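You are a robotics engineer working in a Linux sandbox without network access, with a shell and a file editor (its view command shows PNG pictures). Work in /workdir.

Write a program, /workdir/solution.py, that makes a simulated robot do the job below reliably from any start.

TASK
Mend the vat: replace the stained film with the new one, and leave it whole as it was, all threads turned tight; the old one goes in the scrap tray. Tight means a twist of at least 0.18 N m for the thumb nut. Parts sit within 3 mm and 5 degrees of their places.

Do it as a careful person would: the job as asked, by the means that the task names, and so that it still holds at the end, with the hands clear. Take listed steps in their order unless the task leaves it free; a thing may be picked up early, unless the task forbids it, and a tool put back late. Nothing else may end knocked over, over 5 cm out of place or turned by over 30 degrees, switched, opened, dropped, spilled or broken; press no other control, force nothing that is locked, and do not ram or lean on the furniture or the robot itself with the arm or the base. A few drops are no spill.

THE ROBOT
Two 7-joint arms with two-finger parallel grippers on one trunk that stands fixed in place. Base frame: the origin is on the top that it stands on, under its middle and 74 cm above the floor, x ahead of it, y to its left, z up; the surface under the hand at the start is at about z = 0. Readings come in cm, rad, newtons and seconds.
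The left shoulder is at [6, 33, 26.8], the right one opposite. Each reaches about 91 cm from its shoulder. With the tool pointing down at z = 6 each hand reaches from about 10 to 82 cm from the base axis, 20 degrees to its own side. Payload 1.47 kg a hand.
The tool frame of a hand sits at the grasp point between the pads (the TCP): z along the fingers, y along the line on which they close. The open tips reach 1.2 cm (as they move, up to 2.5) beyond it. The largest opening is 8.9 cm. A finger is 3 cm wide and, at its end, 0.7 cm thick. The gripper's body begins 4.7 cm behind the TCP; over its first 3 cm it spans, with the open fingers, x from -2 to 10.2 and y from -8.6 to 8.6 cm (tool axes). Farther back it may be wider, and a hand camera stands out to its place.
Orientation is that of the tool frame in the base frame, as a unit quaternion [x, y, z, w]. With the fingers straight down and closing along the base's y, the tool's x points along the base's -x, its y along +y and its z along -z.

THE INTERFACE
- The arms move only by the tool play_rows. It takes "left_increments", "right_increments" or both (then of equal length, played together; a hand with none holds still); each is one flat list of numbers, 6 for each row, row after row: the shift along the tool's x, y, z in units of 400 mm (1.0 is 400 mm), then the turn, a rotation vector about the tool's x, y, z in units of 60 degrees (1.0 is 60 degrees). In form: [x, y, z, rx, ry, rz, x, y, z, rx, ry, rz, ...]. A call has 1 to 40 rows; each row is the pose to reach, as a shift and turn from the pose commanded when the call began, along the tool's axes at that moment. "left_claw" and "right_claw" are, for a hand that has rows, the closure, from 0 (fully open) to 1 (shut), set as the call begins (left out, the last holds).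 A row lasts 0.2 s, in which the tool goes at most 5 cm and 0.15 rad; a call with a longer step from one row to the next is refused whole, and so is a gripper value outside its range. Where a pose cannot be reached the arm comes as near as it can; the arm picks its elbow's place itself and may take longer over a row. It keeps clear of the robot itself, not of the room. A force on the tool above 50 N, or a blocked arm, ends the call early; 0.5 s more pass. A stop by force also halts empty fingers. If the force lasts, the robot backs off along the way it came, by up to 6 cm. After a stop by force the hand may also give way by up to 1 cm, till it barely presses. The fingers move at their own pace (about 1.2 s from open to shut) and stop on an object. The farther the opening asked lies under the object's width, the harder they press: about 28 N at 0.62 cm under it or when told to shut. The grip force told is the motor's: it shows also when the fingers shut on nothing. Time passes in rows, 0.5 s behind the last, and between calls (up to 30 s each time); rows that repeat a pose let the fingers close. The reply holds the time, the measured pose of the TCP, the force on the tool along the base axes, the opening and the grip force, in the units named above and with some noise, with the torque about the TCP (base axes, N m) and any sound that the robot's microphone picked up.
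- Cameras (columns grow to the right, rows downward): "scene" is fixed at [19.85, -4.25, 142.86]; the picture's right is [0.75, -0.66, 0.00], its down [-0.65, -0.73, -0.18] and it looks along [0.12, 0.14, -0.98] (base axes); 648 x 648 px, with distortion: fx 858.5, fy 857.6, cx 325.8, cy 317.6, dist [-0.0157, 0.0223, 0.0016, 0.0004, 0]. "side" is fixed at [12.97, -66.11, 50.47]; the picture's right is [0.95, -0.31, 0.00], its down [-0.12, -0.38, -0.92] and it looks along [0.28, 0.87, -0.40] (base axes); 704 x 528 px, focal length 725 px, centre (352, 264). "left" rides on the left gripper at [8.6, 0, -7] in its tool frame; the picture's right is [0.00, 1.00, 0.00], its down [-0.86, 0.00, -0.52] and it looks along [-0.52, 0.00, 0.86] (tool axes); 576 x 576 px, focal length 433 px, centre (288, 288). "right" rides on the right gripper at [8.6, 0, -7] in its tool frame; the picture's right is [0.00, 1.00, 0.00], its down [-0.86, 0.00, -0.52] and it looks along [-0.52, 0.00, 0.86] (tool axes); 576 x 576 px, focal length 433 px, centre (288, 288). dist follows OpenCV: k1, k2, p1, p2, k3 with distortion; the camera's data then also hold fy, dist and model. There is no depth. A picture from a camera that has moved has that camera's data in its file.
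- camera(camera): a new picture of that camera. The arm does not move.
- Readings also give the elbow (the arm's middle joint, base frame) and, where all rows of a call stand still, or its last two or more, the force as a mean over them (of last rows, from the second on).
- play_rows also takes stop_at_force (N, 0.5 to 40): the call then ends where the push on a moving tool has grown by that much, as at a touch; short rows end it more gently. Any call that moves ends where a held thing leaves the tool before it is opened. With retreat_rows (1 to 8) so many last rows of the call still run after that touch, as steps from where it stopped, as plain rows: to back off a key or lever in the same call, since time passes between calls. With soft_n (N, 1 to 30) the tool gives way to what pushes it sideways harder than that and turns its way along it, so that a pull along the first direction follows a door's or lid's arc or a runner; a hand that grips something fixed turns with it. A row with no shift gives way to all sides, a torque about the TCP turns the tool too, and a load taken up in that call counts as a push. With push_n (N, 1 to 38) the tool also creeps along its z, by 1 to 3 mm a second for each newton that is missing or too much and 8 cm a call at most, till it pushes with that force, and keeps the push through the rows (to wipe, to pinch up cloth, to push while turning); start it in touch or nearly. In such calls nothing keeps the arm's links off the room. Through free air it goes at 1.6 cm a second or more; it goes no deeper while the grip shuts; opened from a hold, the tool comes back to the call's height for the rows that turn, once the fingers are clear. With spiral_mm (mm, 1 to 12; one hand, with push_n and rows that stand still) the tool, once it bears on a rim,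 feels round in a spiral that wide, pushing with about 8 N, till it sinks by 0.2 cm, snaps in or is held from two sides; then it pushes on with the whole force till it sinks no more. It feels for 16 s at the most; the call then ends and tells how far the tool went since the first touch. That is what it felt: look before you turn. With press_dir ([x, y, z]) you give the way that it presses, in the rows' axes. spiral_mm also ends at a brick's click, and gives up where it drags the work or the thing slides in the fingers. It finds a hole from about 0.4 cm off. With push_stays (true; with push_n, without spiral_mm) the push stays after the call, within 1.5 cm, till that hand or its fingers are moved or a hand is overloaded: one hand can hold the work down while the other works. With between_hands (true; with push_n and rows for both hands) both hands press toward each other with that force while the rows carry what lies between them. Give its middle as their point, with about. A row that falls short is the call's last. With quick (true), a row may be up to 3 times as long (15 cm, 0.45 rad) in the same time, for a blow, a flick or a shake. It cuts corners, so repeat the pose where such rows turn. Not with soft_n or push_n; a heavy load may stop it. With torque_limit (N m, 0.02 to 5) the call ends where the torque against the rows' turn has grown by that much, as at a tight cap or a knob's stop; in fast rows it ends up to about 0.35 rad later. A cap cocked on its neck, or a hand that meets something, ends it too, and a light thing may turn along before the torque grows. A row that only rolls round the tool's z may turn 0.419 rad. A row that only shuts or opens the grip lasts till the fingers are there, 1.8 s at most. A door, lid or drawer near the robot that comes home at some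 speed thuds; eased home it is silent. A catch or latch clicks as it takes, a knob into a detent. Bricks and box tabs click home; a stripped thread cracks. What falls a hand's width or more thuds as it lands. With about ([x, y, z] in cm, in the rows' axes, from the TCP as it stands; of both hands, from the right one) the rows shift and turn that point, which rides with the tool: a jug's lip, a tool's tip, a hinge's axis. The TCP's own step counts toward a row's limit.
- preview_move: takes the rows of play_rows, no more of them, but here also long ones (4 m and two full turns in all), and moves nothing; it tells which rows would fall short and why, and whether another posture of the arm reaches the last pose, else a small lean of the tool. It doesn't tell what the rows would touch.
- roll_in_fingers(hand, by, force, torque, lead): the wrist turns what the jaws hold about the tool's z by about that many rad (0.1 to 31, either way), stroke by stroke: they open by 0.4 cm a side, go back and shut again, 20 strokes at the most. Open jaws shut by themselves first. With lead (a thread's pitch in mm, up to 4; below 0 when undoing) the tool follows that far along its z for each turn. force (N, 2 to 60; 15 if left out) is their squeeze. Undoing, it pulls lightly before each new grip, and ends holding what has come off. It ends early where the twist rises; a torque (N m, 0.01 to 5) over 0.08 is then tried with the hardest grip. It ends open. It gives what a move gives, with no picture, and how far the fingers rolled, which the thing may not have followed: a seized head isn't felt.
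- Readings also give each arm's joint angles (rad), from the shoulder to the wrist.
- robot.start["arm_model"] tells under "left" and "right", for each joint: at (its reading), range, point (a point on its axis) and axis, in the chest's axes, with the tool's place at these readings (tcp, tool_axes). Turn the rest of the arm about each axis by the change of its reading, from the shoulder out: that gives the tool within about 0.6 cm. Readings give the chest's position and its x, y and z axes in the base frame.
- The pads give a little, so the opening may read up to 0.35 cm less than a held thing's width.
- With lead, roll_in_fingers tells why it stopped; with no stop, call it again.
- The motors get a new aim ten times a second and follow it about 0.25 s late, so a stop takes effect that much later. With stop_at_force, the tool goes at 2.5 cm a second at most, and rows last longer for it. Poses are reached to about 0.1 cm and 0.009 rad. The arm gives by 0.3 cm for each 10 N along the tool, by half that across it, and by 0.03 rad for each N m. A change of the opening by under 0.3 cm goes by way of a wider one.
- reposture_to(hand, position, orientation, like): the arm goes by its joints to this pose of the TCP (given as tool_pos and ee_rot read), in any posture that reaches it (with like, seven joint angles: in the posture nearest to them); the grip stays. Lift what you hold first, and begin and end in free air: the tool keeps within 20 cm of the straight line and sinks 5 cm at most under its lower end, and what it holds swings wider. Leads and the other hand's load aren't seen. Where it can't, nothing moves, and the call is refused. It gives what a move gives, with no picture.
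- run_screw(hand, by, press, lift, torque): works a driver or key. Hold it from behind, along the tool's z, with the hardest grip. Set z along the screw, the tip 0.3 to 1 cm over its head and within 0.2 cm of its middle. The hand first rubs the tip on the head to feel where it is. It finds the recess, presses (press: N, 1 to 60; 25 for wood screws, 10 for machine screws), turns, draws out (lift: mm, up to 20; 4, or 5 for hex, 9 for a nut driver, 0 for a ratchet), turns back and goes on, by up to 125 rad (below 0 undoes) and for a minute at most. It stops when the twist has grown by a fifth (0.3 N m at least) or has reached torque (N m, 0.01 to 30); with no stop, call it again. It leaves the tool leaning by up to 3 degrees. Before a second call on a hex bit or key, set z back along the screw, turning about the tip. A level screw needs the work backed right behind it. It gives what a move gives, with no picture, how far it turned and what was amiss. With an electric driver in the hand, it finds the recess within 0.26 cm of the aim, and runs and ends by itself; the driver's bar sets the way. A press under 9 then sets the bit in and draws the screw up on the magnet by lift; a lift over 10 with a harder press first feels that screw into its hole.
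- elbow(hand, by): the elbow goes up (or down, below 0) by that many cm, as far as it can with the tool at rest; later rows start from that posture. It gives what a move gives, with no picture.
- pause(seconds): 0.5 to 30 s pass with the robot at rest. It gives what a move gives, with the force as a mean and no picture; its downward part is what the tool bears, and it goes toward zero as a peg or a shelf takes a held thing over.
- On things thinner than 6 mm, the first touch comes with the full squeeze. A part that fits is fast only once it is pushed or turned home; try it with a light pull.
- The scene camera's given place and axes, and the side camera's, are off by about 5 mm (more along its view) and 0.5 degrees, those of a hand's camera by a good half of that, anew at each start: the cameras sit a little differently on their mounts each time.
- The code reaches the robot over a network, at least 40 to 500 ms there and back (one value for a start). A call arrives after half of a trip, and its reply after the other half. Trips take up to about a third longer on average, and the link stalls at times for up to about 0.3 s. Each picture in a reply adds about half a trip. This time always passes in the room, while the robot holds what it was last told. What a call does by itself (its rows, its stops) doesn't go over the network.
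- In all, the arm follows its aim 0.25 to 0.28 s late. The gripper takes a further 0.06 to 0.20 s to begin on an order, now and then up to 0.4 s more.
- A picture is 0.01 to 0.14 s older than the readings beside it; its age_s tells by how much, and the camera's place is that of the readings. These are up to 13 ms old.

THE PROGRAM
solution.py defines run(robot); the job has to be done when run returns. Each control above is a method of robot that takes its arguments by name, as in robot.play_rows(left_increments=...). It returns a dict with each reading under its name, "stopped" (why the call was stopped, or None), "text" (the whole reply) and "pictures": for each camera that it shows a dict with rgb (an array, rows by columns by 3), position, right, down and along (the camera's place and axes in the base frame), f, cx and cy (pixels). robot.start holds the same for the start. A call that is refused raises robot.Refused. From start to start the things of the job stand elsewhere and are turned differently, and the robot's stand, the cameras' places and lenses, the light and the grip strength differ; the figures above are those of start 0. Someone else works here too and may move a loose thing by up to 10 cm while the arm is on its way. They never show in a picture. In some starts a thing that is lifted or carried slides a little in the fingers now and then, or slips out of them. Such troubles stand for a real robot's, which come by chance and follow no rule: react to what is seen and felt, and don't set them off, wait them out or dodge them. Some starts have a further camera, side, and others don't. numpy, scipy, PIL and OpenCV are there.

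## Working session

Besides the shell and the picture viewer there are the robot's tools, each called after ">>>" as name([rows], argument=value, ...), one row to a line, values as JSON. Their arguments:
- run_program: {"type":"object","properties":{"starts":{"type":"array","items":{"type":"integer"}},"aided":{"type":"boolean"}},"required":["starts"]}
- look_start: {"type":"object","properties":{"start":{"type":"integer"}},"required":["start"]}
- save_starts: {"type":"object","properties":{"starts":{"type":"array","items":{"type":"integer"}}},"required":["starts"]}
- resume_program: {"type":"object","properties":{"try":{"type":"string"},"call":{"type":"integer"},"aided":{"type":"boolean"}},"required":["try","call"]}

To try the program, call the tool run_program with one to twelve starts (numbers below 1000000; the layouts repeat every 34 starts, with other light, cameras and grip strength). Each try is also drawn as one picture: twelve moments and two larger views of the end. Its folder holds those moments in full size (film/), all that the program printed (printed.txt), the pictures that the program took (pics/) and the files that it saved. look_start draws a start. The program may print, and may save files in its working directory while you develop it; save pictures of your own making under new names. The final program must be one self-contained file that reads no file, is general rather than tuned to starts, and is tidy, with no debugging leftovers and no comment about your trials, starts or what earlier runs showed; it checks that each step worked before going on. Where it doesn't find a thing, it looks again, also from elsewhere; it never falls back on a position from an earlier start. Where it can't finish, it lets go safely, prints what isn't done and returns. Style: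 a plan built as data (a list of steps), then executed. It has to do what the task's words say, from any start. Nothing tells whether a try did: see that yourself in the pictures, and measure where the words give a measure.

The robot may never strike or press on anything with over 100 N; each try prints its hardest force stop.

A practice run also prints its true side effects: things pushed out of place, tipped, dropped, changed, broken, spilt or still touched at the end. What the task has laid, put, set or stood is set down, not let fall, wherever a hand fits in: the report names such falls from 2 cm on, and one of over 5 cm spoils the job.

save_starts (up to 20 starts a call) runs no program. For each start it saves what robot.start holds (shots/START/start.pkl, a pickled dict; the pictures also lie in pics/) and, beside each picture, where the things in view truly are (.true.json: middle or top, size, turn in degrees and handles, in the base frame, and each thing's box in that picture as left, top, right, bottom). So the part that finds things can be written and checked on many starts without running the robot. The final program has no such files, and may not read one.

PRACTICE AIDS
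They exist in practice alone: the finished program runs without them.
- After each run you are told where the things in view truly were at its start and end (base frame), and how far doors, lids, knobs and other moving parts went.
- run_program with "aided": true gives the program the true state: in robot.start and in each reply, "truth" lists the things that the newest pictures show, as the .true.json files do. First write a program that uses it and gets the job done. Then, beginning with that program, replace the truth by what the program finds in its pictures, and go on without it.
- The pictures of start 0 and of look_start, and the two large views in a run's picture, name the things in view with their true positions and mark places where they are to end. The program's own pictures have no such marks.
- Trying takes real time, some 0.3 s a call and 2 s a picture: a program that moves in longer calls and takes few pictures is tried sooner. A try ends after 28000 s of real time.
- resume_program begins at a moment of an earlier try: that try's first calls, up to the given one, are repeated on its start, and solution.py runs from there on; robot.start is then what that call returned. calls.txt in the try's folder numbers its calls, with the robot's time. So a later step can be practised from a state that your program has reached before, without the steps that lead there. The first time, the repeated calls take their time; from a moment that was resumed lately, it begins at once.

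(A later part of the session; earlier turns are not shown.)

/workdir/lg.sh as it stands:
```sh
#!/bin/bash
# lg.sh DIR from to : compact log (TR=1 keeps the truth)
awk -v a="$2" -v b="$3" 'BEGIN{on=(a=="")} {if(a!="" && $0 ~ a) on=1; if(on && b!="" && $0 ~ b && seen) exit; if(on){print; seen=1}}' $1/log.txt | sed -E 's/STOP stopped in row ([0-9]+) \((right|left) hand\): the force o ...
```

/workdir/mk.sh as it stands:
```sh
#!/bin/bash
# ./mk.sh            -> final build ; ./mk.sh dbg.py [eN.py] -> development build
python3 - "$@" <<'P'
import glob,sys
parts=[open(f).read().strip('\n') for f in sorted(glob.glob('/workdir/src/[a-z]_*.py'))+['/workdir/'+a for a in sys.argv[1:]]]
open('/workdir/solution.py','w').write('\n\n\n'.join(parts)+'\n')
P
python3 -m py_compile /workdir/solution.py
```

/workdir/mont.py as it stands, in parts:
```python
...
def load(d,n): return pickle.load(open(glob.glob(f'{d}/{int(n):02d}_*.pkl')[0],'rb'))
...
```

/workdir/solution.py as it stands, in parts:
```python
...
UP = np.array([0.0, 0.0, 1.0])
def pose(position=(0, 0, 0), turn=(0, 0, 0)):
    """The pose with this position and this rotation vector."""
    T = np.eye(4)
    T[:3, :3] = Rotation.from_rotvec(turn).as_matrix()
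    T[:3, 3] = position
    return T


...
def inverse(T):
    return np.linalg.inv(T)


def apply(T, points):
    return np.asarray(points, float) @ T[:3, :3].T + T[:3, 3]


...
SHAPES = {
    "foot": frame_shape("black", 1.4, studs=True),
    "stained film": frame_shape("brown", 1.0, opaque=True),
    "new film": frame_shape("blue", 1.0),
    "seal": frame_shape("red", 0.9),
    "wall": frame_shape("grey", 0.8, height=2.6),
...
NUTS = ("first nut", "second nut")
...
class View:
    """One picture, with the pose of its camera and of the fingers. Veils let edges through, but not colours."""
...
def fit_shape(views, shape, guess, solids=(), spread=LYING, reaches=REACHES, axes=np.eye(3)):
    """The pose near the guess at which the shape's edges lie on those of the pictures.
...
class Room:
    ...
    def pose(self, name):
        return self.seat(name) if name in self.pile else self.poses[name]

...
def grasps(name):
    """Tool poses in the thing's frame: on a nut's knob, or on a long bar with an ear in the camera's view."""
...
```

```bash
cd /workdir; for s in 1 2 3 4 5 9; do echo == $s; grep -E "^twists|^LOOSEN|^home|TROUBLE" runs/025_start$s/log.txt | cut -c1-250; done
```

```text
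== 1
TROUBLE the foot is not where it was
home <22.90 2.32 3.55 y56.0 t0.0> m0.92 n114 c0.86 (-0.00 0.00 -0.05 | 0.00 -0.00 0.00)
home <12.85 -12.80 3.58 y56.4 t0.0> m0.91 n120 c0.86 (0.00 -0.00 -0.02 | 0.00 -0.00 0.00)
twists [0.0, 0.07, 0.13, 0.26, 0.42]
twists [0.0, 0.13, 0.25, 0.24, 0.38]
LOOSEN second nut [-0.16, -0.25, -0.25, -0.1, -0.16, -0.14, -0.06, -0.13, -0.02, -0.08]
LOOSEN first nut [-0.27, -0.1, -0.16, -0.13, -0.07, -0.13, -0.09, -0.06, -0.07, -0.03]
== 2
home <14.97 -14.71 3.54 y138.3 t0.0> m0.87 n96 c0.87 (-0.00 -0.00 -0.06 | 0.00 -0.00 0.00)
home <28.22 -26.69 3.53 y137.4 t0.0> m0.82 n96 c0.88 (0.00 0.00 -0.07 | -0.00 0.00 -0.00)
twists [0.0, 0.12, 0.18, 0.22, 0.32]
twists [0.0, 0.09, 0.23, 0.3]
LOOSEN second nut [-0.25, -0.13, -0.13, -0.17, -0.12, -0.1, -0.03, -0.07, -0.03, -0.07]
LOOSEN first nut [-0.15, -0.12, -0.1, -0.07, -0.07, -0.04, -0.03, -0.05, -0.08, -0.04]
== 3
TROUBLE the views of the vat do not agree
TROUBLE the seal has left the fingers
home <33.41 -7.30 3.55 y70.6 t0.0> m0.90 n114 c0.85 (-0.00 -0.00 -0.05 | 0.00 0.00 -0.00)
home <27.26 -24.21 3.55 y70.3 t0.0> m0.95 n95 c0.88 (-0.00 -0.00 -0.06 | -0.00 -0.00 -0.00)
twists [0.0, 0.11, 0.27, 0.21, 0.32]
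twists [0.0, 0.12, 0.29, 0.32]
LOOSEN second nut [-0.17, -0.27, -0.2, -0.15, -0.14, -0.13, -0.18, -0.09, -0.08, -0.06]
LOOSEN first nut [-0.13, -0.1, -0.12, -0.06, -0.08, -0.09, -0.09, -0.07, 0.0, -0.08]
== 4
home <17.51 2.09 3.59 y97.5 t0.0> m0.92 n112 c0.88 (0.00 0.00 -0.02 | 0.00 0.00 -0.00)
TROUBLE the second nut sticks on the studs
TROUBLE the second nut sticks on the studs
TROUBLE the right hand did not arrive: stopped in row 10 (right hand): the held thing left the tool; the commanded pose is now the measured one
home <19.43 -16.39 3.58 y98.1 t0.0> m0.87 n121 c0.85 (-0.00 0.00 -0.02 | 0.00 -0.00 0.00)
twists [0.0, 0.07, 0.12, 0.26, 0.33]
twists [0.0, 0.17, 0.14, 0.29, 0.35]
LOOSEN second nut [-0.19, -0.15, -0.18, -0.13, -0.16, -0.11, -0.1, -0.09, -0.08, -0.02]
LOOSEN first nut [-0.18, -0.19, -0.15, -0.09, -0.08, -0.07, -0.05, -0.02, -0.09, -0.04]
== 5
home <34.73 10.46 3.61 y71.3 t0.0> m0.91 n112 c0.88 (0.00 -0.00 0.01 | -0.00 0.00 0.00)
home <28.73 -6.58 3.55 y71.0 t0.0> m0.92 n113 c0.85 (-0.00 -0.00 -0.06 | 0.00 -0.00 -0.00)
twists [0.0, 0.09, 0.19, 0.21, 0.22, 0.34]
twists [0.0, 0.08, 0.28, 0.19, 0.41]
LOOSEN second nut [-0.31, -0.28, -0.24, -0.2, -0.17, -0.09, -0.13, -0.12, -0.06, -0.08]
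LOOSEN first nut [-0.17, -0.19, -0.06, -0.13, -0.07, -0.12, -0.06, -0.04, -0.06, -0.05]
== 9
home <16.59 4.95 3.53 y102.4 t0.0> m0.88 n96 c0.87 (0.00 0.00 -0.07 | -0.00 0.00 -0.00)
home <20.32 -12.41 3.60 y102.3 t0.0> m0.93 n114 c0.86 (0.00 -0.00 -0.00 | 0.00 0.00 0.00)
twists [0.0, 0.12, 0.19, 0.24, 0.36]
twists [0.0, 0.14, 0.22, 0.24, 0.26]
LOOSEN second nut [-0.3, -0.15, -0.18, -0.12, -0.17, -0.08, -0.1, -0.06, -0.01, -0.05]
LOOSEN first nut [-0.21, -0.07, -0.15, -0.18, -0.06, -0.11, -0.06, -0.05, -0.04, -0.07]
```

```bash
cd /workdir && grep -h -o "\['.*'\]" runs/025_*/log.txt | sort | uniq -c | sort -rn | head; TR=1 W=260 ./lg.sh runs/025_start4 "STEP screw on the second" "STEP tighten" | sed -E 's/(seal|wall|tray|stained|new) [-0-9][^;]*;? ?//g; s/ J \[[^]]*\]//' | cut -c1-190 | head -120
```

```text
STEP screw on the second nut
sweep second nut 20.98 right [-2.9,2.9]
591.2 r play15 claw=0.55 p [30.76,-40.45,13.65] psi -22.60 tilt 0.2 F [-1.3,0.0,-0.2] T [0.01,-0.03,0.0] op 4.06/0
[pic 49 right] foot 18.7 -6.8 0.0 y-83; nut 17.6 2.1 3.6 y64; nut 31.1 -40.2 0.0 y-105; 
sight second nut <31.06 -40.21 0.00 y-22.5 t0.0> m0.86 n120 c0.88
search <31.06 -40.21 0.00 y-0.0 t0.0> m0.90 n117 c0.86
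592.9 r play2  p [31.19,-40.18,10.61] psi -22.60 tilt 0.1 F [-0.3,-0.2,-0.2] T [0.0,0.0,0.02] op 4.06/0
596.0 r play12 force=4.0 p [31.17,-40.05,5.03] psi -22.26 tilt 0.2 F [-0.2,0.8,0.2] T [0.02,0.04,-0.01] op 4.06/0
597.0 r play2  p [31.09,-40.25,4.73] psi -22.26 tilt 0.3 F [0.4,-0.4,-0.1] T [-0.02,0.0,-0.03] op 4.06/0
598.4 r play1 claw=0.82 p [31.1,-40.24,4.75] psi -22.60 tilt 0.2 F [-0.6,-0.3,0.1] T [0.02,0.0,-0.01] op 2.63/24
599.8 r play4 force=9.0 p [31.06,-40.23,6.21] psi -22.60 tilt 0.1 F [0.2,-0.3,0.6] T [0.03,-0.01,0.02] op 2.63/24
[pic 50 right] foot 18.7 -6.8 0.0 y-83; nut 17.6 2.1 3.6 y64; nut 31.0 -40.2 1.4 y-105; 
held second nut <30.98 -40.22 1.49 y-22.6 t0.5> m0.81 n139 c0.82 (-0.08 0.01 0.00 | 0.01 -0.47 -0.00)
604.4 r play15  p [19.59,-15.78,11.54] psi 51.18 tilt 0.5 F [1.0,-0.2,-0.3] T [0.0,-0.01,-0.01] op 2.61/24
[pic 51 right] foot 18.7 -6.8 0.0 y-83; nut 17.6 2.1 3.6 y64; nut 19.6 -15.8 6.4 y-31 t1; 
held second nut <19.69 -15.61 6.82 y51.2 t0.2> m0.73 n123 c0.81 (0.24 -0.05 0.00 | -0.08 0.09 0.00)
sight foot <18.62 -6.86 0.01 y97.7 t0.0> m0.75 n705 c0.98
search <18.62 -6.86 0.01 y97.7 t0.0> m0.75 n705 c0.98
foot alone <18.64 -6.86 0.01 y97.5 t0.0> m0.67 n182 c0.91 (0.02 0.00 0.00 | -0.00 0.00 -0.23)
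606.5 r play2  p [19.89,-15.89,10.08] psi 51.08 tilt 0.8 F [1.1,2.1,2.2] T [0.11,-0.02,0.01] op 2.61/24
607.5 r play2  p [19.82,-15.92,10.12] psi 51.08 tilt 0.3 F [0.1,2.9,2.5] T [0.22,0.03,0.01] op 2.61/24
608.5 r play2  p [19.77,-15.95,10.09] psi 51.08 tilt 0.9 F [1.6,2.2,4.8] T [0.16,-0.07,0.02] op 2.61/24
610.3 r play14 force=2.5 p [19.69,-16.0,9.35] psi 50.93 tilt 0.4 F [-0.7,1.2,-3.1] T [-0.03,0.08,-0.05] op 2.61/24 TOUCH r6
615.3 r play22 push_n=2 p [19.72,-16.0,9.35] psi 51.34 tilt 0.2 F [-1.5,-4.8,4.2] T [-0.07,0.04,-0.01] op 2.61/23
insert 0.43 (-0.01 -0.04 0.43 | -0.49 0.24 0.23)
616.4 r play8 force=2.5 p [19.72,-16.01,9.35] psi 51.34 tilt 0.2 F [-0.5,-0.8,-0.1] T [-0.04,0.05,-0.01] op 2.61/24 TOUCH r3
621.5 r play22 push_n=2 p [19.71,-15.99,9.35] psi 51.18 tilt 0.4 F [-0.8,-4.3,0.8] T [0.03,0.0,-0.02] op 2.61/24
insert 0.43 (-0.02 -0.03 0.43 | 0.02 -0.02 0.07)
622.5 r play8 force=2.5 p [19.71,-15.99,9.35] psi 51.18 tilt 0.5 F [-1.2,-1.6,0.3] T [-0.07,0.06,-0.02] op 2.61/24 TOUCH r2
627.5 r play22 push_n=2 p [19.73,-15.99,9.35] psi 51.08 tilt 0.3 F [-4.7,-2.7,4.7] T [-0.05,0.03,0.0] op 2.61/24
insert 0.43 (-0.00 -0.03 0.43 | -0.08 0.19 -0.03)
628.6 r play8 force=2.5 p [19.73,-16.0,9.35] psi 51.18 tilt 0.5 F [-4.2,1.0,0.9] T [-0.01,-0.05,0.01] op 2.61/24 TOUCH r3
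633.6 r play22 push_n=2 p [19.73,-16.03,9.35] psi 50.82 tilt 0.5 F [-3.6,-2.6,2.2] T [-0.03,0.02,-0.03] op 2.61/23
insert 0.43 (-0.00 -0.07 0.43 | -0.04 -0.17 -0.29)
634.6 r play8 force=2.5 p [19.73,-16.04,9.35] psi 50.67 tilt 0.6 F [-0.6,-0.6,0.2] T [-0.05,0.08,0.04] op 2.61/23 TOUCH r2
639.7 r play22 push_n=2 p [19.74,-15.96,9.33] psi 51.59 tilt 0.3 F [-4.6,-3.4,5.9] T [-0.05,0.0,0.0] op 2.61/23
insert 0.43 (0.01 -0.00 0.41 | -0.14 0.03 0.48)
640.8 r play8 force=2.5 p [19.73,-15.96,9.33] psi 51.59 tilt 0.4 F [-0.8,-0.6,0.7] T [-0.08,0.04,-0.03] op 2.61/24 TOUCH r3
645.9 r play22 push_n=2 p [19.78,-15.91,9.33] psi 50.57 tilt 0.5 F [-4.4,-0.2,3.3] T [-0.05,0.05,0.02] op 2.61/24
insert 0.41 (0.05 0.05 0.41 | 0.18 0.18 -0.54)
647.0 r play8 force=2.5 p [19.77,-15.91,9.33] psi 50.93 tilt 0.5 F [-1.0,-0.8,1.3] T [-0.01,0.03,-0.01] op 2.61/23 TOUCH r3
652.0 r play22 push_n=2 p [19.76,-16.0,9.33] psi 50.93 tilt 0.1 F [-3.7,0.3,3.7] T [0.01,0.05,-0.01] op 2.61/24
insert 0.41 (0.03 -0.04 0.41 | -0.23 0.24 -0.18)
653.1 r play8 force=2.5 p [19.75,-16.0,9.33] psi 50.93 tilt 0.1 F [-0.5,-0.4,0.4] T [0.0,0.05,-0.04] op 2.61/24 TOUCH r2
658.2 r play22 push_n=2 p [19.74,-15.99,9.33] psi 51.33 tilt 0.6 F [-1.2,-5.2,4.1] T [-0.09,0.04,-0.06] op 2.61/24
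insert 0.41 (0.01 -0.03 0.41 | -0.09 -0.33 0.22)
TROUBLE the second nut sticks on the studs
660.0 r play6 force=15.0 p [19.85,-15.99,11.88] psi 51.33 tilt 0.7 F [-0.6,0.5,-0.8] T [0.0,0.05,-0.04] op 2.61/23
sweep second nut 21.08 right [-2.9,2.9]
661.3 r play3  p [19.69,-15.93,11.31] psi 51.34 tilt 0.6 F [-0.1,-0.3,0.3] T [0.01,-0.01,0.0] op 2.61/24
[pic 52 right] foot 18.5 -7.2 0.0 y-82; nut 17.3 1.8 3.6 y65; nut 19.6 -15.9 6.1 y-30 t1; 
held second nut <19.70 -15.80 6.59 y51.3 t0.9> m0.74 n119 c0.83 (-0.09 -0.01 -0.00 | -0.04 -1.03 0.00)
sight foot <18.73 -7.08 0.01 y95.8 t0.0> m0.42 n703 c0.82
search <18.36 -7.20 0.01 y98.1 t0.0> m0.77 n707 c0.98
foot alone <18.38 -7.20 0.01 y97.8 t0.0> m0.66 n179 c0.91 (0.02 0.00 0.00 | -0.00 -0.00 -0.28)
663.4 r play2  p [19.55,-16.34,10.16] psi 51.34 tilt 1.1 F [-0.7,-0.8,-0.4] T [0.01,-0.02,-0.01] op 2.61/24
664.4 r play15 force=2.5 p [19.52,-16.31,10.14] psi 51.34 tilt 1.1 F [-0.1,0.2,-0.1] T [-0.02,-0.01,0.02] op 2.61/24 TOUCH r2
669.4 r play22 push_n=2 p [19.53,-16.28,10.15] psi 51.85 tilt 1.6 F [0.5,1.5,0.5] T [-0.03,0.02,0.02] op 2.61/23
insert 1.22 (-0.01 0.02 1.23 | 0.20 0.07 0.31)
670.5 r play15 force=2.5 p [19.53,-16.28,10.15] psi 51.85 tilt 1.6 F [-0.2,-0.8,0.4] T [0.02,0.02,0.0] op 2.61/24 TOUCH r2
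675.5 r play22 push_n=2 p [19.51,-16.28,9.35] psi 51.44 tilt 1.4 F [-1.1,-1.4,2.5] T [-0.03,0.01,-0.02] op 2.61/23
insert 1.23 (-0.03 0.02 0.43 | -0.00 -0.03 -0.10)
676.6 r play8 force=2.5 p [19.51,-16.28,9.35] psi 51.44 tilt 1.4 F [-0.3,0.3,-0.8] T [0.03,0.03,0.01] op 2.61/23 TOUCH r3
681.7 r play22 push_n=2 p [19.52,-16.37,9.34] psi 51.34 tilt 1.3 F [-4.8,-3.1,3.9] T [-0.02,0.04,-0.02] op 2.61/23
insert 0.43 (-0.02 -0.07 0.42 | -0.05 0.08 -0.21)
682.8 r play8 force=2.5 p [19.51,-16.37,9.34] psi 51.34 tilt 1.4 F [-0.2,0.3,0.8] T [0.0,0.03,0.01] op 2.61/24 TOUCH r2
687.9 r play22 push_n=2 p [19.53,-16.32,9.34] psi 51.44 tilt 1.2 F [-5.0,-1.2,2.3] T [-0.07,-0.02,0.0] op 2.61/24
insert 0.42 (-0.01 -0.02 0.42 | -0.10 0.18 -0.10)
689.0 r play8 force=2.5 p [19.52,-16.33,9.34] psi 51.44 tilt 1.5 F [0.1,0.0,-0.9] T [-0.09,0.01,-0.03] op 2.61/24 TOUCH r2
694.1 r play22 push_n=2 p [19.58,-16.29,9.34] psi 51.85 tilt 1.2 F [-2.9,-2.0,2.7] T [0.0,-0.01,-0.01] op 2.61/24
insert 0.42 (0.04 0.01 0.42 | -0.21 0.12 0.30)
695.1 r play8 force=2.5 p [19.57,-16.29,9.34] psi 51.85 tilt 1.3 F [-0.9,-0.5,0.1] T [-0.05,0.01,-0.03] op 2.61/24 TOUCH r2
700.2 r play22 push_n=2 p [19.55,-16.27,9.34] psi 51.34 tilt 1.7 F [-2.9,-0.3,2.2] T [-0.07,0.0,0.0] op 2.61/24
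insert 0.42 (0.01 0.03 0.42 | 0.25 -0.03 -0.21)
701.4 r play8 force=2.5 p [19.55,-16.27,9.34] psi 51.34 tilt 1.7 F [-0.7,-0.7,0.9] T [-0.03,-0.01,0.01] op 2.61/23 TOUCH r3
706.4 r play22 push_n=2 p [19.48,-16.33,9.33] psi 51.85 tilt 1.2 F [-3.1,1.2,1.1] T [0.05,0.18,-0.02] op 2.61/24
insert 0.42 (-0.06 -0.03 0.41 | -0.21 0.12 0.30)
707.4 r play8 force=2.5 p [19.48,-16.33,9.33] psi 51.85 tilt 1.2 F [0.3,0.2,0.6] T [0.0,0.0,0.01] op 2.61/24 TOUCH r2
712.4 r play22 push_n=2 p [19.55,-16.36,9.33] psi 51.54 tilt 1.3 F [-3.3,-1.4,-1.1] T [0.02,0.06,0.0] op 2.61/23
insert 0.41 (0.01 -0.06 0.41 | -0.16 0.02 -0.00)
TROUBLE the second nut sticks on the studs
714.2 r play6 force=15.0 p [19.52,-16.21,12.1] psi 51.59 tilt 1.4 F [-0.1,0.2,0.2] T [0.0,-0.01,-0.02] op 2.61/23
718.1 r play14  p [30.7,-40.06,8.52] psi -22.59 tilt 1.5 F [0.2,-0.9,-1.4] T [-0.01,-0.01,-0.01] op 2.61/24
[pic 53 right] foot 18.3 -7.5 0.0 y-82; nut 17.0 1.4 3.6 y65; nut 30.7 -40.0 3.3 y-104 t1; 
held second nut <30.85 -40.09 3.80 y-22.6 t1.2> m0.71 n135 c0.86 (-0.04 0.05 0.00 | -0.02 -1.28 0.00)
720.4 r play7 force=4.0 p [30.88,-39.89,5.6] psi -22.73 tilt 2.9 F [0.2,0.9,0.7] T [0.03,0.0,0.0] op 2.61/23
722.2 r play15 force=2.0 p [30.92,-39.91,5.15] psi -22.62 tilt 2.8 F [-0.1,0.2,1.1] T [-0.01,0.05,-0.02] op 2.61/24 TOUCH r6
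723.4 r play1 claw=0.55 p [30.93,-39.91,5.15] psi -22.73 tilt 2.8 F [-0.1,0.3,-0.3] T [0.02,0.02,-0.01] op 4.02/0
724.9 r play4  p [30.41,-39.9,14.15] psi -22.62 tilt 2.9 F [-0.3,-0.1,0.0] T [-0.01,-0.02,0.0] op 4.02/0
[pic 54 right] foot 18.3 -7.5 0.0 y-82; nut 17.0 1.4 3.6 y65; nut 31.0 -39.9 0.0 y-104; 
sight second nut <30.96 -39.93 0.00 y-22.5 t0.0> m0.86 n112 c0.92
search <30.96 -39.93 0.00 y-0.0 t0.0> m0.88 n113 c0.91
sweep second nut 21.86 right [-2.9,2.9]
726.7 r play3 claw=0.55 p [30.99,-39.89,13.66] psi -22.26 tilt 0.3 F [-0.2,-0.3,0.5] T [-0.01,0.0,-0.03] op 4.02/0
[pic 55 right] foot 18.3 -7.5 0.0 y-82; nut 17.0 1.4 3.6 y65; nut 31.0 -39.9 0.0 y-104; 
sight second nut <31.02 -39.94 0.00 y-22.5 t0.0> m0.83 n122 c0.85
search <31.02 -39.94 0.00 y-0.0 t0.0> m0.84 n120 c0.88
728.3 r play2  p [30.98,-39.94,10.82] psi -22.73 tilt 0.3 F [-1.0,0.2,-0.4] T [-0.01,-0.04,0.04] op 4.02/0
731.3 r play12 force=4.0 p [31.13,-39.88,4.92] psi -22.15 tilt 0.3 F [0.2,0.1,-0.1] T [-0.01,-0.03,-0.03] op 4.02/0
732.4 r play2  p [30.98,-39.91,4.69] psi -22.73 tilt 0.5 F [-0.4,-0.2,0.9] T [0.01,0.0,0.01] op 4.02/0
733.8 r play1 claw=0.82 p [30.98,-39.91,4.69] psi -22.73 tilt 0.5 F [0.6,-0.2,0.7] T [-0.01,-0.04,0.0] op 2.65/26
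735.3 r play4 force=9.0 p [30.97,-39.92,6.34] psi -22.73 tilt 0.5 F [0.5,-0.3,-1.5] T [-0.02,-0.05,-0.01] op 2.65/26
[pic 56 right] foot 18.3 -7.5 0.0 y-82; nut 17.0 1.4 3.6 y65; nut 31.0 -40.0 1.7 y-104; 
held second nut <30.89 -39.93 1.63 y-22.7 t0.6> m0.84 n141 c0.82 (-0.09 0.00 -0.02 | -0.01 0.17 -0.00)
738.5 r play15  p [28.7,-28.27,8.65] psi 19.23 tilt 0.4 F [-0.2,0.5,0.6] T [-0.02,0.02,0.01] op 1.59/0 STOP stopped in row 10 (right hand): the held thing left the tool; the commanded pose i
TROUBLE the right hand did not arrive: stopped in row 10 (right hand): the held thing left the tool; the commanded pose is now the measured one
739.7 r play1 claw=0.68 p [28.71,-28.28,8.65] psi 19.11 tilt 0.4 F [-0.1,0.6,0.6] T [0.0,-0.01,-0.01] op 2.89/0
741.7 r play7 force=15.0 p [28.74,-28.3,12.05] psi 19.11 tilt 0.3 F [0.1,0.8,-0.3] T [0.0,0.02,0.03] op 2.89/0
743.8 r play7 claw=0.0 p [37.21,-26.73,24.27] psi 11.37 tilt 3.0 F [0.1,0.6,-0.3] T [0.0,0.01,-0.02] op 8.86/0
[pic 57 right] foot 18.3 -7.5 0.0 y-82; nut 17.0 1.4 3.6 y65; nut 30.7 -36.1 0.0 y-89; 
sight second nut <28.62 -28.33 0.00 y19.2 t0.0> m0.00 n128 c0.00
search <30.63 -36.06 0.00 y0.0 t0.0> m0.90 n132 c0.85
747.6 r play11 claw=0.0 p [20.16,-3.58,25.36] psi 64.32 tilt 14.3 F [-1.4,0.1,-0.2] T [-0.01,-0.02,0.03] op 8.86/0
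[pic 58 right] foot 18.3 -7.5 0.0 y-82; nut 17.0 1.4 3.6 y65; nut 30.7 -36.1 0.0 y-89; 
sight foot <18.24 -7.49 0.01 y98.4 t0.0> m0.76 n1380 c0.98
sweep second nut 22.35 right [-2.9,2.9]
751.8 r play15 claw=0.55 p [30.47,-36.08,13.85] psi -22.15 tilt 0.3 F [-0.6,0.4,0.3] T [-0.01,0.0,0.02] op 3.99/0
[pic 59 right] foot 18.3 -7.5 0.0 y-82; nut 17.0 1.4 3.6 y65; nut 30.7 -36.1 0.0 y-89; 
sight second nut <30.64 -36.09 0.00 y22.5 t0.0> m0.88 n115 c0.89
search <30.63 -36.09 0.00 y0.0 t0.0> m0.86 n116 c0.88
```

```bash
cd /workdir && python3 - <<'E'
import glob,re
n=0
for f in sorted(glob.glob('runs/*/log.txt')):
    L=open(f).read().split('\n')
    for i,l in enumerate(L):
        m=re.match(r'held (.*) <.*> m(\S+) n(\d+) c(\S+) \((\S+) (\S+) (\S+) \| (\S+) (\S+) (\S+)\)',l)
        if m:
            n+=1
            v=[float(x) for x in m.groups()[4:]]
            if abs(v[0])>0.17 or abs(v[2])>0.2 or max(map(abs,v[3:]))>2.5 or float(m.group(2))<0.6:
                print(f[5:-8],l[5:120])
print(n)
E
```

```text
011_start32 first nut <32.74 0.59 6.57 y-1.3 t0.6> m0.52 n140 c0.80 (0.13 0.02 0.01 | 0.01 -0.36 -0.00)
011_start32 stained film <34.63 18.43 4.54 y-179.9 t1.2> m0.17 n295 c0.10 (0.19 0.00 -0.07 | -0.34 1.39 -0.01)
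011_start32 stained film <34.56 18.41 4.51 y-179.9 t0.8> m0.18 n290 c0.10 (0.22 0.00 -0.10 | -0.46 0.65 -0.03)
011_start4 first nut <24.63 -1.83 6.51 y10.8 t1.1> m0.58 n139 c0.78 (-0.03 -0.03 0.00 | -0.02 0.82 -0.00)
014_start0 first nut <32.15 8.31 4.06 y-44.8 t1.0> m0.55 n127 c0.77 (0.02 -0.16 0.00 | -0.04 -0.87 0.00)
014_start0 second nut <29.54 14.27 6.74 y1.1 t0.7> m0.53 n142 c0.77 (0.11 0.01 -0.01 | -0.04 0.84 0.00)
014_start0 second nut <18.98 9.23 4.04 y-67.4 t0.5> m0.59 n126 c0.77 (-0.10 -0.08 -0.00 | -0.04 -0.73 0.00)
015_start31 wall <35.95 -10.07 1.74 y129.9 t0.5> m0.49 n189 c0.95 (0.05 -0.02 -0.16 | -0.05 -0.59 -0.07)
015_start31 wall <23.08 -19.11 6.69 y142.8 t0.7> m0.59 n187 c0.75 (-0.05 -0.02 -0.00 | 0.01 -0.57 0.27)
015_start31 wall <22.97 -19.05 6.33 y142.9 t0.3> m0.57 n179 c0.76 (-0.01 -0.06 0.19 | 0.17 -0.05 -0.03)
015_start32 first nut <32.62 0.53 6.62 y-96.2 t0.6> m0.59 n142 c0.80 (0.03 0.03 0.01 | 0.04 -0.23 0.00)
015_start32 first nut <26.99 6.00 3.98 y67.2 t0.3> m0.58 n141 c0.81 (-0.01 -0.03 0.01 | -0.02 -0.06 -0.00)
015_start32 seal <33.88 -8.25 6.52 y98.0 t1.4> m0.57 n273 c0.98 (0.04 0.02 0.01 | -1.60 -0.08 -0.02)
015_start32 seal <34.12 -8.33 6.60 y98.0 t0.1> m0.57 n280 c0.98 (-0.01 0.02 -0.04 | -0.03 0.11 -0.13)
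015_start33 first nut <30.92 1.10 3.80 y44.9 t0.3> m0.56 n140 c0.82 (-0.07 -0.03 -0.02 | -0.05 -0.24 0.00)
015_start33 second nut <25.29 -23.80 6.59 y124.0 t0.7> m0.56 n137 c0.74 (0.12 -0.02 0.01 | -0.16 -0.06 -0.00)
015_start33 second nut <37.03 -24.07 3.96 y22.8 t0.6> m0.52 n140 c0.77 (-0.01 0.04 0.01 | -0.07 -0.43 -0.00)
015_start33 new film <29.65 -15.99 6.85 y-116.5 t0.4> m0.58 n259 c0.97 (0.01 0.02 -0.19 | -0.48 0.45 -0.17)
015_start33 seal <29.54 -16.11 6.41 y62.8 t0.4> m0.57 n294 c0.96 (0.02 -0.01 0.15 | -0.12 -0.01 0.02)
015_start33 seal <29.48 -15.94 6.59 y63.0 t1.7> m0.53 n338 c0.96 (-0.03 0.03 0.01 | -1.32 -0.18 -0.15)
015_start33 seal <29.31 -15.92 6.55 y62.7 t0.5> m0.59 n300 c0.96 (-0.02 0.00 0.04 | -0.60 -0.26 -0.01)
015_start33 seal <29.22 -15.90 6.87 y62.9 t1.2> m0.59 n288 c0.96 (-0.01 0.00 -0.14 | 0.58 -0.86 -0.13)
015_start5 second nut <28.79 -6.85 6.57 y-72.3 t0.1> m0.64 n138 c0.79 (0.24 0.02 0.01 | -0.01 0.18 0.00)
017_start31 second nut <43.04 -29.98 4.05 y0.3 t0.4> m0.58 n125 c0.76 (-0.00 -0.06 0.00 | -0.08 -0.10 0.00)
017_start31 first nut <22.13 -17.10 6.63 y44.5 t0.1> m0.58 n126 c0.77 (-0.00 -0.01 0.01 | -0.02 0.19 -0.00)
017_start32 first nut <32.58 0.63 6.61 y-94.3 t0.2> m0.57 n142 c0.82 (-0.07 0.02 -0.01 | 0.01 0.16 0.00)
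017_start32 first nut <35.94 7.01 4.00 y45.0 t0.4> m0.50 n142 c0.82 (-0.06 -0.02 -0.01 | -0.04 0.04 0.00)
017_start33 second nut <25.25 -23.78 6.65 y124.5 t0.8> m0.61 n138 c0.76 (0.21 -0.02 0.01 | -0.08 -1.00 -0.00)
017_start33 second nut <36.97 -23.96 3.96 y22.6 t0.1> m0.54 n124 c0.78 (-0.04 0.06 0.01 | 0.08 -0.13 0.00)
017_start33 new film <29.29 -15.86 6.33 y-117.5 t2.4> m0.94 n272 c0.98 (-0.02 -0.08 0.32 | 2.09 1.56 0.07)
017_start5 second nut <28.85 -6.69 6.61 y-86.5 t0.1> m0.58 n139 c0.77 (0.19 -0.02 0.01 | 0.10 -0.04 0.00)
017_start5 second nut <31.89 -30.79 4.01 y0.0 t0.5> m0.59 n128 c0.78 (-0.02 0.04 0.01 | 0.03 -0.53 -0.00)
017_start5 second nut <31.93 -31.16 1.61 y-0.1 t0.3> m0.54 n133 c0.79 (-0.11 0.07 -0.01 | 0.11 -0.21 -0.00)
020_start0 first nut <30.95 22.46 2.54 y0.8 t9.0> m0.34 n134 c0.51 (-0.70 -0.01 -0.05 | -0.01 -10.51 0.00)
020_start0 first nut <31.52 8.61 4.07 y-45.0 t9.2> m0.31 n136 c0.51 (-0.70 -0.04 -0.03 | -0.04 -9.31 0.00)
020_start0 first nut <31.50 8.48 4.06 y-45.3 t9.8> m0.28 n135 c0.51 (-0.71 -0.04 -0.05 | -0.05 -10.00 0.00)
020_start0 first nut <31.47 8.58 3.96 y-44.8 t10.7> m0.29 n134 c0.51 (-0.80 -0.06 -0.05 | -0.08 -10.85 0.01)
020_start0 first nut <31.72 8.73 4.12 y-44.8 t9.9> m0.29 n135 c0.51 (-0.71 -0.06 -0.05 | -0.08 -10.14 0.01)
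020_start0 first nut <31.40 8.67 3.99 y-45.1 t10.8> m0.28 n134 c0.51 (-0.86 -0.04 -0.05 | -0.06 -10.73 0.01)
020_start1 first nut <36.08 -0.08 4.07 y45.0 t0.2> m0.54 n138 c0.77 (-0.02 0.02 0.00 | -0.10 0.14 -0.00)
020_start10 second nut <22.21 -15.76 6.69 y137.2 t0.2> m0.57 n140 c0.77 (0.07 0.00 0.00 | -0.00 -0.01 0.00)
020_start10 new film <25.98 -7.57 6.35 y66.2 t2.2> m0.90 n268 c0.98 (0.04 -0.04 0.25 | 1.60 1.45 -0.15)
020_start10 first nut <39.99 1.02 1.61 y44.6 t0.1> m0.58 n124 c0.80 (-0.03 -0.01 0.00 | 0.01 0.09 0.00)
020_start10 second nut <19.15 -14.45 6.66 y130.7 t0.7> m0.56 n126 c0.80 (0.06 0.02 -0.01 | 0.01 0.41 -0.00)
020_start11 first nut <35.98 1.06 4.00 y45.0 t0.3> m0.56 n142 c0.84 (-0.05 0.00 -0.01 | -0.00 -0.24 0.00)
020_start11 second nut <32.96 -13.00 4.01 y45.2 t0.7> m0.55 n142 c0.83 (-0.07 -0.06 -0.01 | -0.07 -0.39 -0.00)
020_start11 second nut <10.80 -8.80 6.68 y2.2 t0.1> m0.57 n139 c0.82 (0.08 0.02 0.00 | 0.03 -0.08 0.00)
020_start12 first nut <16.98 6.01 4.03 y67.6 t0.4> m0.49 n140 c0.79 (0.01 0.01 -0.01 | 0.02 -0.60 0.00)
020_start12 second nut <29.86 -16.49 6.62 y-166.1 t0.2> m0.56 n142 c0.79 (-0.13 -0.00 -0.02 | 0.01 0.05 0.00)
020_start12 second nut <42.86 -24.02 3.88 y22.6 t0.5> m0.56 n142 c0.79 (0.04 0.02 -0.01 | 0.02 0.42 0.00)
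020_start12 first nut <17.07 5.84 1.60 y67.6 t0.1> m0.56 n123 c0.82 (-0.02 0.09 -0.00 | 0.07 0.01 0.00)
020_start12 second nut <43.20 -24.07 1.65 y22.3 t0.4> m0.57 n125 c0.77 (0.01 0.07 -0.00 | 0.10 -0.37 -0.00)
020_start12 second nut <25.17 -19.79 6.49 y34.9 t0.2> m0.59 n123 c0.77 (0.02 0.03 -0.00 | 0.05 0.16 0.00)
020_start2 second nut <28.53 -25.90 6.69 y-19.7 t0.4> m0.57 n141 c0.78 (-0.05 0.03 -0.00 | 0.06 0.05 -0.00)
020_start2 second nut <35.95 -28.09 4.12 y0.3 t0.6> m0.51 n141 c0.78 (-0.04 0.01 -0.01 | 0.04 0.43 0.00)
020_start2 second nut <27.70 -26.55 6.47 y16.1 t0.4> m0.53 n134 c0.79 (-0.00 0.02 -0.00 | -0.01 0.08 -0.00)
020_start3 second nut <27.72 -23.84 6.70 y120.0 t1.2> m0.59 n138 c0.78 (-0.04 0.05 -0.01 | 0.04 -0.86 -0.00)
020_start3 second nut <30.86 -32.07 4.02 y0.1 t0.3> m0.53 n124 c0.77 (0.02 0.01 -0.02 | 0.02 -0.05 -0.00)
020_start3 seal <30.73 -15.53 6.78 y70.5 t0.2> m0.87 n212 c0.96 (0.02 0.04 -0.23 | -0.19 0.14 0.33)
020_start3 seal <28.08 27.08 1.72 y-0.6 t0.1> m0.92 n205 c0.97 (0.06 0.04 -0.22 | -0.10 0.11 0.43)
020_start6 second nut <47.98 -19.86 4.27 y22.3 t0.3> m0.51 n142 c0.79 (-0.04 -0.04 -0.01 | -0.06 -0.09 0.00)
020_start6 second nut <48.12 -20.25 1.65 y22.7 t0.3> m0.53 n136 c0.79 (0.01 0.07 -0.01 | 0.09 -0.25 -0.00)
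020_start6 second nut <25.01 -26.40 6.38 y19.2 t0.2> m0.53 n140 c0.80 (-0.05 -0.01 -0.01 | -0.07 -0.08 -0.00)
020_start7 first nut <16.96 7.91 3.93 y67.3 t0.2> m0.56 n127 c0.78 (-0.03 -0.00 0.00 | -0.05 -0.23 0.00)
020_start7 second nut <28.92 -22.00 4.05 y22.8 t0.6> m0.55 n134 c0.74 (-0.01 -0.04 -0.00 | -0.05 -0.09 0.00)
020_start7 new film <21.85 -29.70 4.24 y33.8 t6.7> m0.62 n305 c0.72 (0.25 -0.01 0.67 | -2.30 5.70 -0.00)
020_start7 new film <20.85 -7.20 5.81 y98.4 t7.2> m0.77 n329 c0.98 (0.20 0.11 0.89 | -3.33 7.22 0.05)
020_start7 first nut <16.88 8.00 1.68 y67.3 t0.8> m0.56 n139 c0.79 (-0.08 -0.07 -0.00 | -0.10 -0.67 -0.00)
020_start8 second nut <24.96 -19.35 6.60 y0.5 t0.2> m0.55 n141 c0.77 (0.13 0.01 0.01 | -0.03 -0.06 -0.00)
020_start8 second nut <35.09 -26.23 4.14 y22.5 t0.7> m0.59 n138 c0.77 (0.02 0.03 0.01 | 0.06 -0.65 0.00)
020_start8 first nut <32.05 -0.14 1.54 y45.0 t0.2> m0.55 n141 c0.77 (-0.07 0.05 -0.01 | 0.05 -0.09 0.00)
020_start8 second nut <24.41 -19.35 6.41 y36.1 t0.3> m0.55 n127 c0.78 (-0.03 0.00 0.00 | 0.03 0.48 0.00)
020_start9 second nut <15.34 -11.92 6.60 y169.0 t1.6> m0.56 n138 c0.75 (0.11 0.02 0.00 | 0.06 -0.99 -0.00)
020_start9 first nut <19.80 11.97 1.52 y67.2 t0.3> m0.59 n133 c0.78 (-0.04 0.10 -0.00 | 0.10 -0.07 0.00)
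022_start1 second nut <12.55 -12.62 6.65 y-168.5 t0.2> m0.53 n140 c0.77 (0.16 0.01 0.01 | 0.08 -0.02 -0.00)
022_start1 second nut <33.05 -17.97 3.83 y22.5 t0.9> m0.56 n140 c0.77 (0.03 0.01 0.01 | 0.03 -0.62 0.00)
022_start3 first nut <10.96 -9.93 4.03 y-22.6 t0.4> m0.56 n125 c0.77 (-0.06 0.02 -0.00 | -0.00 -0.59 -0.00)
022_start3 second nut <32.94 -31.02 3.93 y-0.1 t0.4> m0.49 n127 c0.80 (0.05 -0.00 -0.02 | 0.04 0.36 0.00)
024_start1 second nut <15.66 -13.40 6.64 y177.2 t1.7> m0.78 n138 c0.85 (0.18 -0.03 0.01 | 0.03 -1.59 -0.00)
025_start3 seal <29.11 26.96 3.11 y0.2 t3.4> m0.67 n225 c0.94 (0.74 0.05 0.44 | -1.91 2.63 -0.15)
025_start3 wall <30.54 -15.53 6.14 y70.2 t2.6> m0.81 n237 c0.90 (0.04 -0.01 0.43 | -0.87 2.44 -0.17)
025_start4 second nut <19.69 -15.61 6.82 y51.2 t0.2> m0.73 n123 c0.81 (0.24 -0.05 0.00 | -0.08 0.09 0.00)
025_start5 second nut <28.94 -6.68 6.70 y-68.2 t0.6> m0.88 n139 c0.81 (0.24 0.00 0.02 | -0.01 -0.57 -0.00)
648
```

```bash
cd /workdir && ./mk.sh && cat t16.py | head -30; cat > t17.py <<'E'
import glob,pickle,sys
from solution import *
P={'A':[0.2,0.03,0.02,0.003,0.02,1e-4],'B':[0.05,0.03,0.3,0.003,0.02,1e-4],'C':[0.3,0.03,0.3,0.003,0.02,1e-4],'D':[0.03,0.03,0.3,0.003,0.005,1e-4]}
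E={k:[] for k in P}; TT=[]
for f in sorted(glob.glob('runs/02[05]_*/*.pkl')):
    d=pickle.load(open(f,'rb'))
    if d['load'] not in NUTS or not d['truth'] or d['op']<2: continue
    tool=pose(d['p'],Rotation.from_quat(d['q']).as_rotvec())
    nom=tool@inverse(grasps('first nut')[0])
    ns=[t for t in d['truth'] if t['name']=='thumb nut']
    t=min(ns,key=lambda t:np.linalg.norm(np.array(t['centre'][:2])-nom[:2,3]))
    if t['tilt']>4: continue
    tr=np.array([*t['centre'][:2],t['centre'][2]-1.75])
    v=View(d['pic'],d['mount'],tool,d['op'])
    R=tool[:3,:3]; row=[f[5:], np.round(R.T@(tr-nom[:3,3]),2)]; TT.append(row[1])
    for k,s in P.items():
        fit=fit_shape([v],SHAPES['first nut'],nom,(),np.array(s),axes=R)
        e=R.T@(apply(fit.pose,1.75*UP)-np.array(t['centre'])); E[k].append(e); row.append(np.round(e[[0,2]],2))
    if abs(row[1]).max()>0.17: print(*row)
print('truth', np.mean(TT,0).round(2), np.std(TT,0).round(2), len(TT))
for k in P: print(k, np.mean(E[k],0).round(3), np.std(E[k],0).round(3), np.abs(E[k]).max(0).round(2))
E
python3 t17.py
```

```text
# nut recognition over all saved pictures
from dev import *
import sys
from multiprocessing import Pool
def nut_fits(view, room, unit, solids, allowed):
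    shape=SHAPES[unit]; out=[]
    for z in (0,0.4,1.0):
        ok=lambda T: allowed(T) and abs(room.floor_under(T)-z)<0.2
        gs=[T for T in propose(view,shape,z,solids) if ok(T)]+propose_fallen(view,shape,z,solids,ok)
        out+=[fit_shape([view],shape,g,solids,LYING) for g in gs]
    return out
def one(f):
    o=pickle.load(open(f,'rb'))
    if o['mount'] is None or not o['truth'] or o['load']: return []
    v=View(o['pic'],o['mount'],toolpose(o['p'],o['q']),o['op'])
    room=Room(); room.poses={k:T for k,T in o['poses'].items() if k not in NUTS}; room.pile=o['pile']
    res=[]
    for t in o['truth']:
        if t['name']!='thumb nut' or 'centre' not in t or t['centre'][2]>3.2: continue
        c=np.array(t['centre']); px=v.project(c[None])[0]
        solids=room.solids()
        if not v.inside(px,60) or not v.visible(c[None]+[[0,0,0],[1,0,0],[-1,0,0],[0,1,0],[0,-1,0]],solids).all(): continue
        others=[np.array(u['centre']) for u in o['truth'] if u['name']=='thumb nut' and 'centre' in u and u is not t]
        fits=nut_fits(v,room,'first nut',solids,lambda T: np.linalg.norm(T[:2,3]-c[:2])<15 and all(np.linalg.norm(T[:2,3]-u[:2])>2.5 for u in others))
        good=[x for x in fits if np.linalg.norm(apply(x.pose,[0,0,1.75])-c)<0.6 and abs(np.degrees(tilt_of(x.pose))-t['tilt'])<20]
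        bad=[x for x in fits if not any(x is g for g in good)]
        sh=SHAPES['first nut']; b=lambda L:max(L,key=lambda x:merit(x,sh),default=None)
        d=lambda x:'none' if x is None else '%.2f (m%.2f c%.2f n%d t%d e%.2f)'%(merit(x,sh),x.matched,x.coloured,x.seen,np.degrees(tilt_of(x.pose)),np.linalg.norm(apply(x.pose,[0,0,1.75])-c))
        m=lambda x:0 if x is None else merit(x,sh)
        res.append((m(b(good)),m(b(bad)),t['tilt'],'%s t%d d%.0f good %s bad %s'%(f[5:],t['tilt'],np.linalg.norm(v.eye-c),d(b(good)),d(b(bad)))))
020_start8/54_right.pkl [-0.2   0.04  0.08] [ 0.15 -0.07] [ 0.12 -0.02] [0.02 0.05] [ 0.15 -0.06]
025_start4/51_right.pkl [-0.05  0.01  0.37] [ 0.21 -0.37] [ 0.   -0.04] [-0.02 -0.01] [ 0.02 -0.06]
025_start4/52_right.pkl [-0.08 -0.07  0.44] [ 0.17 -0.44] [ 0.01 -0.15] [-0.06 -0.07] [ 0.04 -0.17]
025_start4/53_right.pkl [-0.15 -0.03  0.45] [ 0.21 -0.44] [ 0.08 -0.18] [-0.01 -0.1 ] [ 0.1  -0.17]
truth [0.01 0.   0.02] [0.07 0.03 0.08] 132
A [ 0.019  0.005 -0.022] [0.074 0.047 0.079] [0.21 0.13 0.44]
B [ 0.015  0.005 -0.015] [0.044 0.048 0.065] [0.12 0.12 0.18]
C [ 0.027  0.005 -0.029] [0.049 0.048 0.059] [0.13 0.12 0.19]
D [ 0.004  0.005 -0.001] [0.051 0.047 0.075] [0.15 0.12 0.21]
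```

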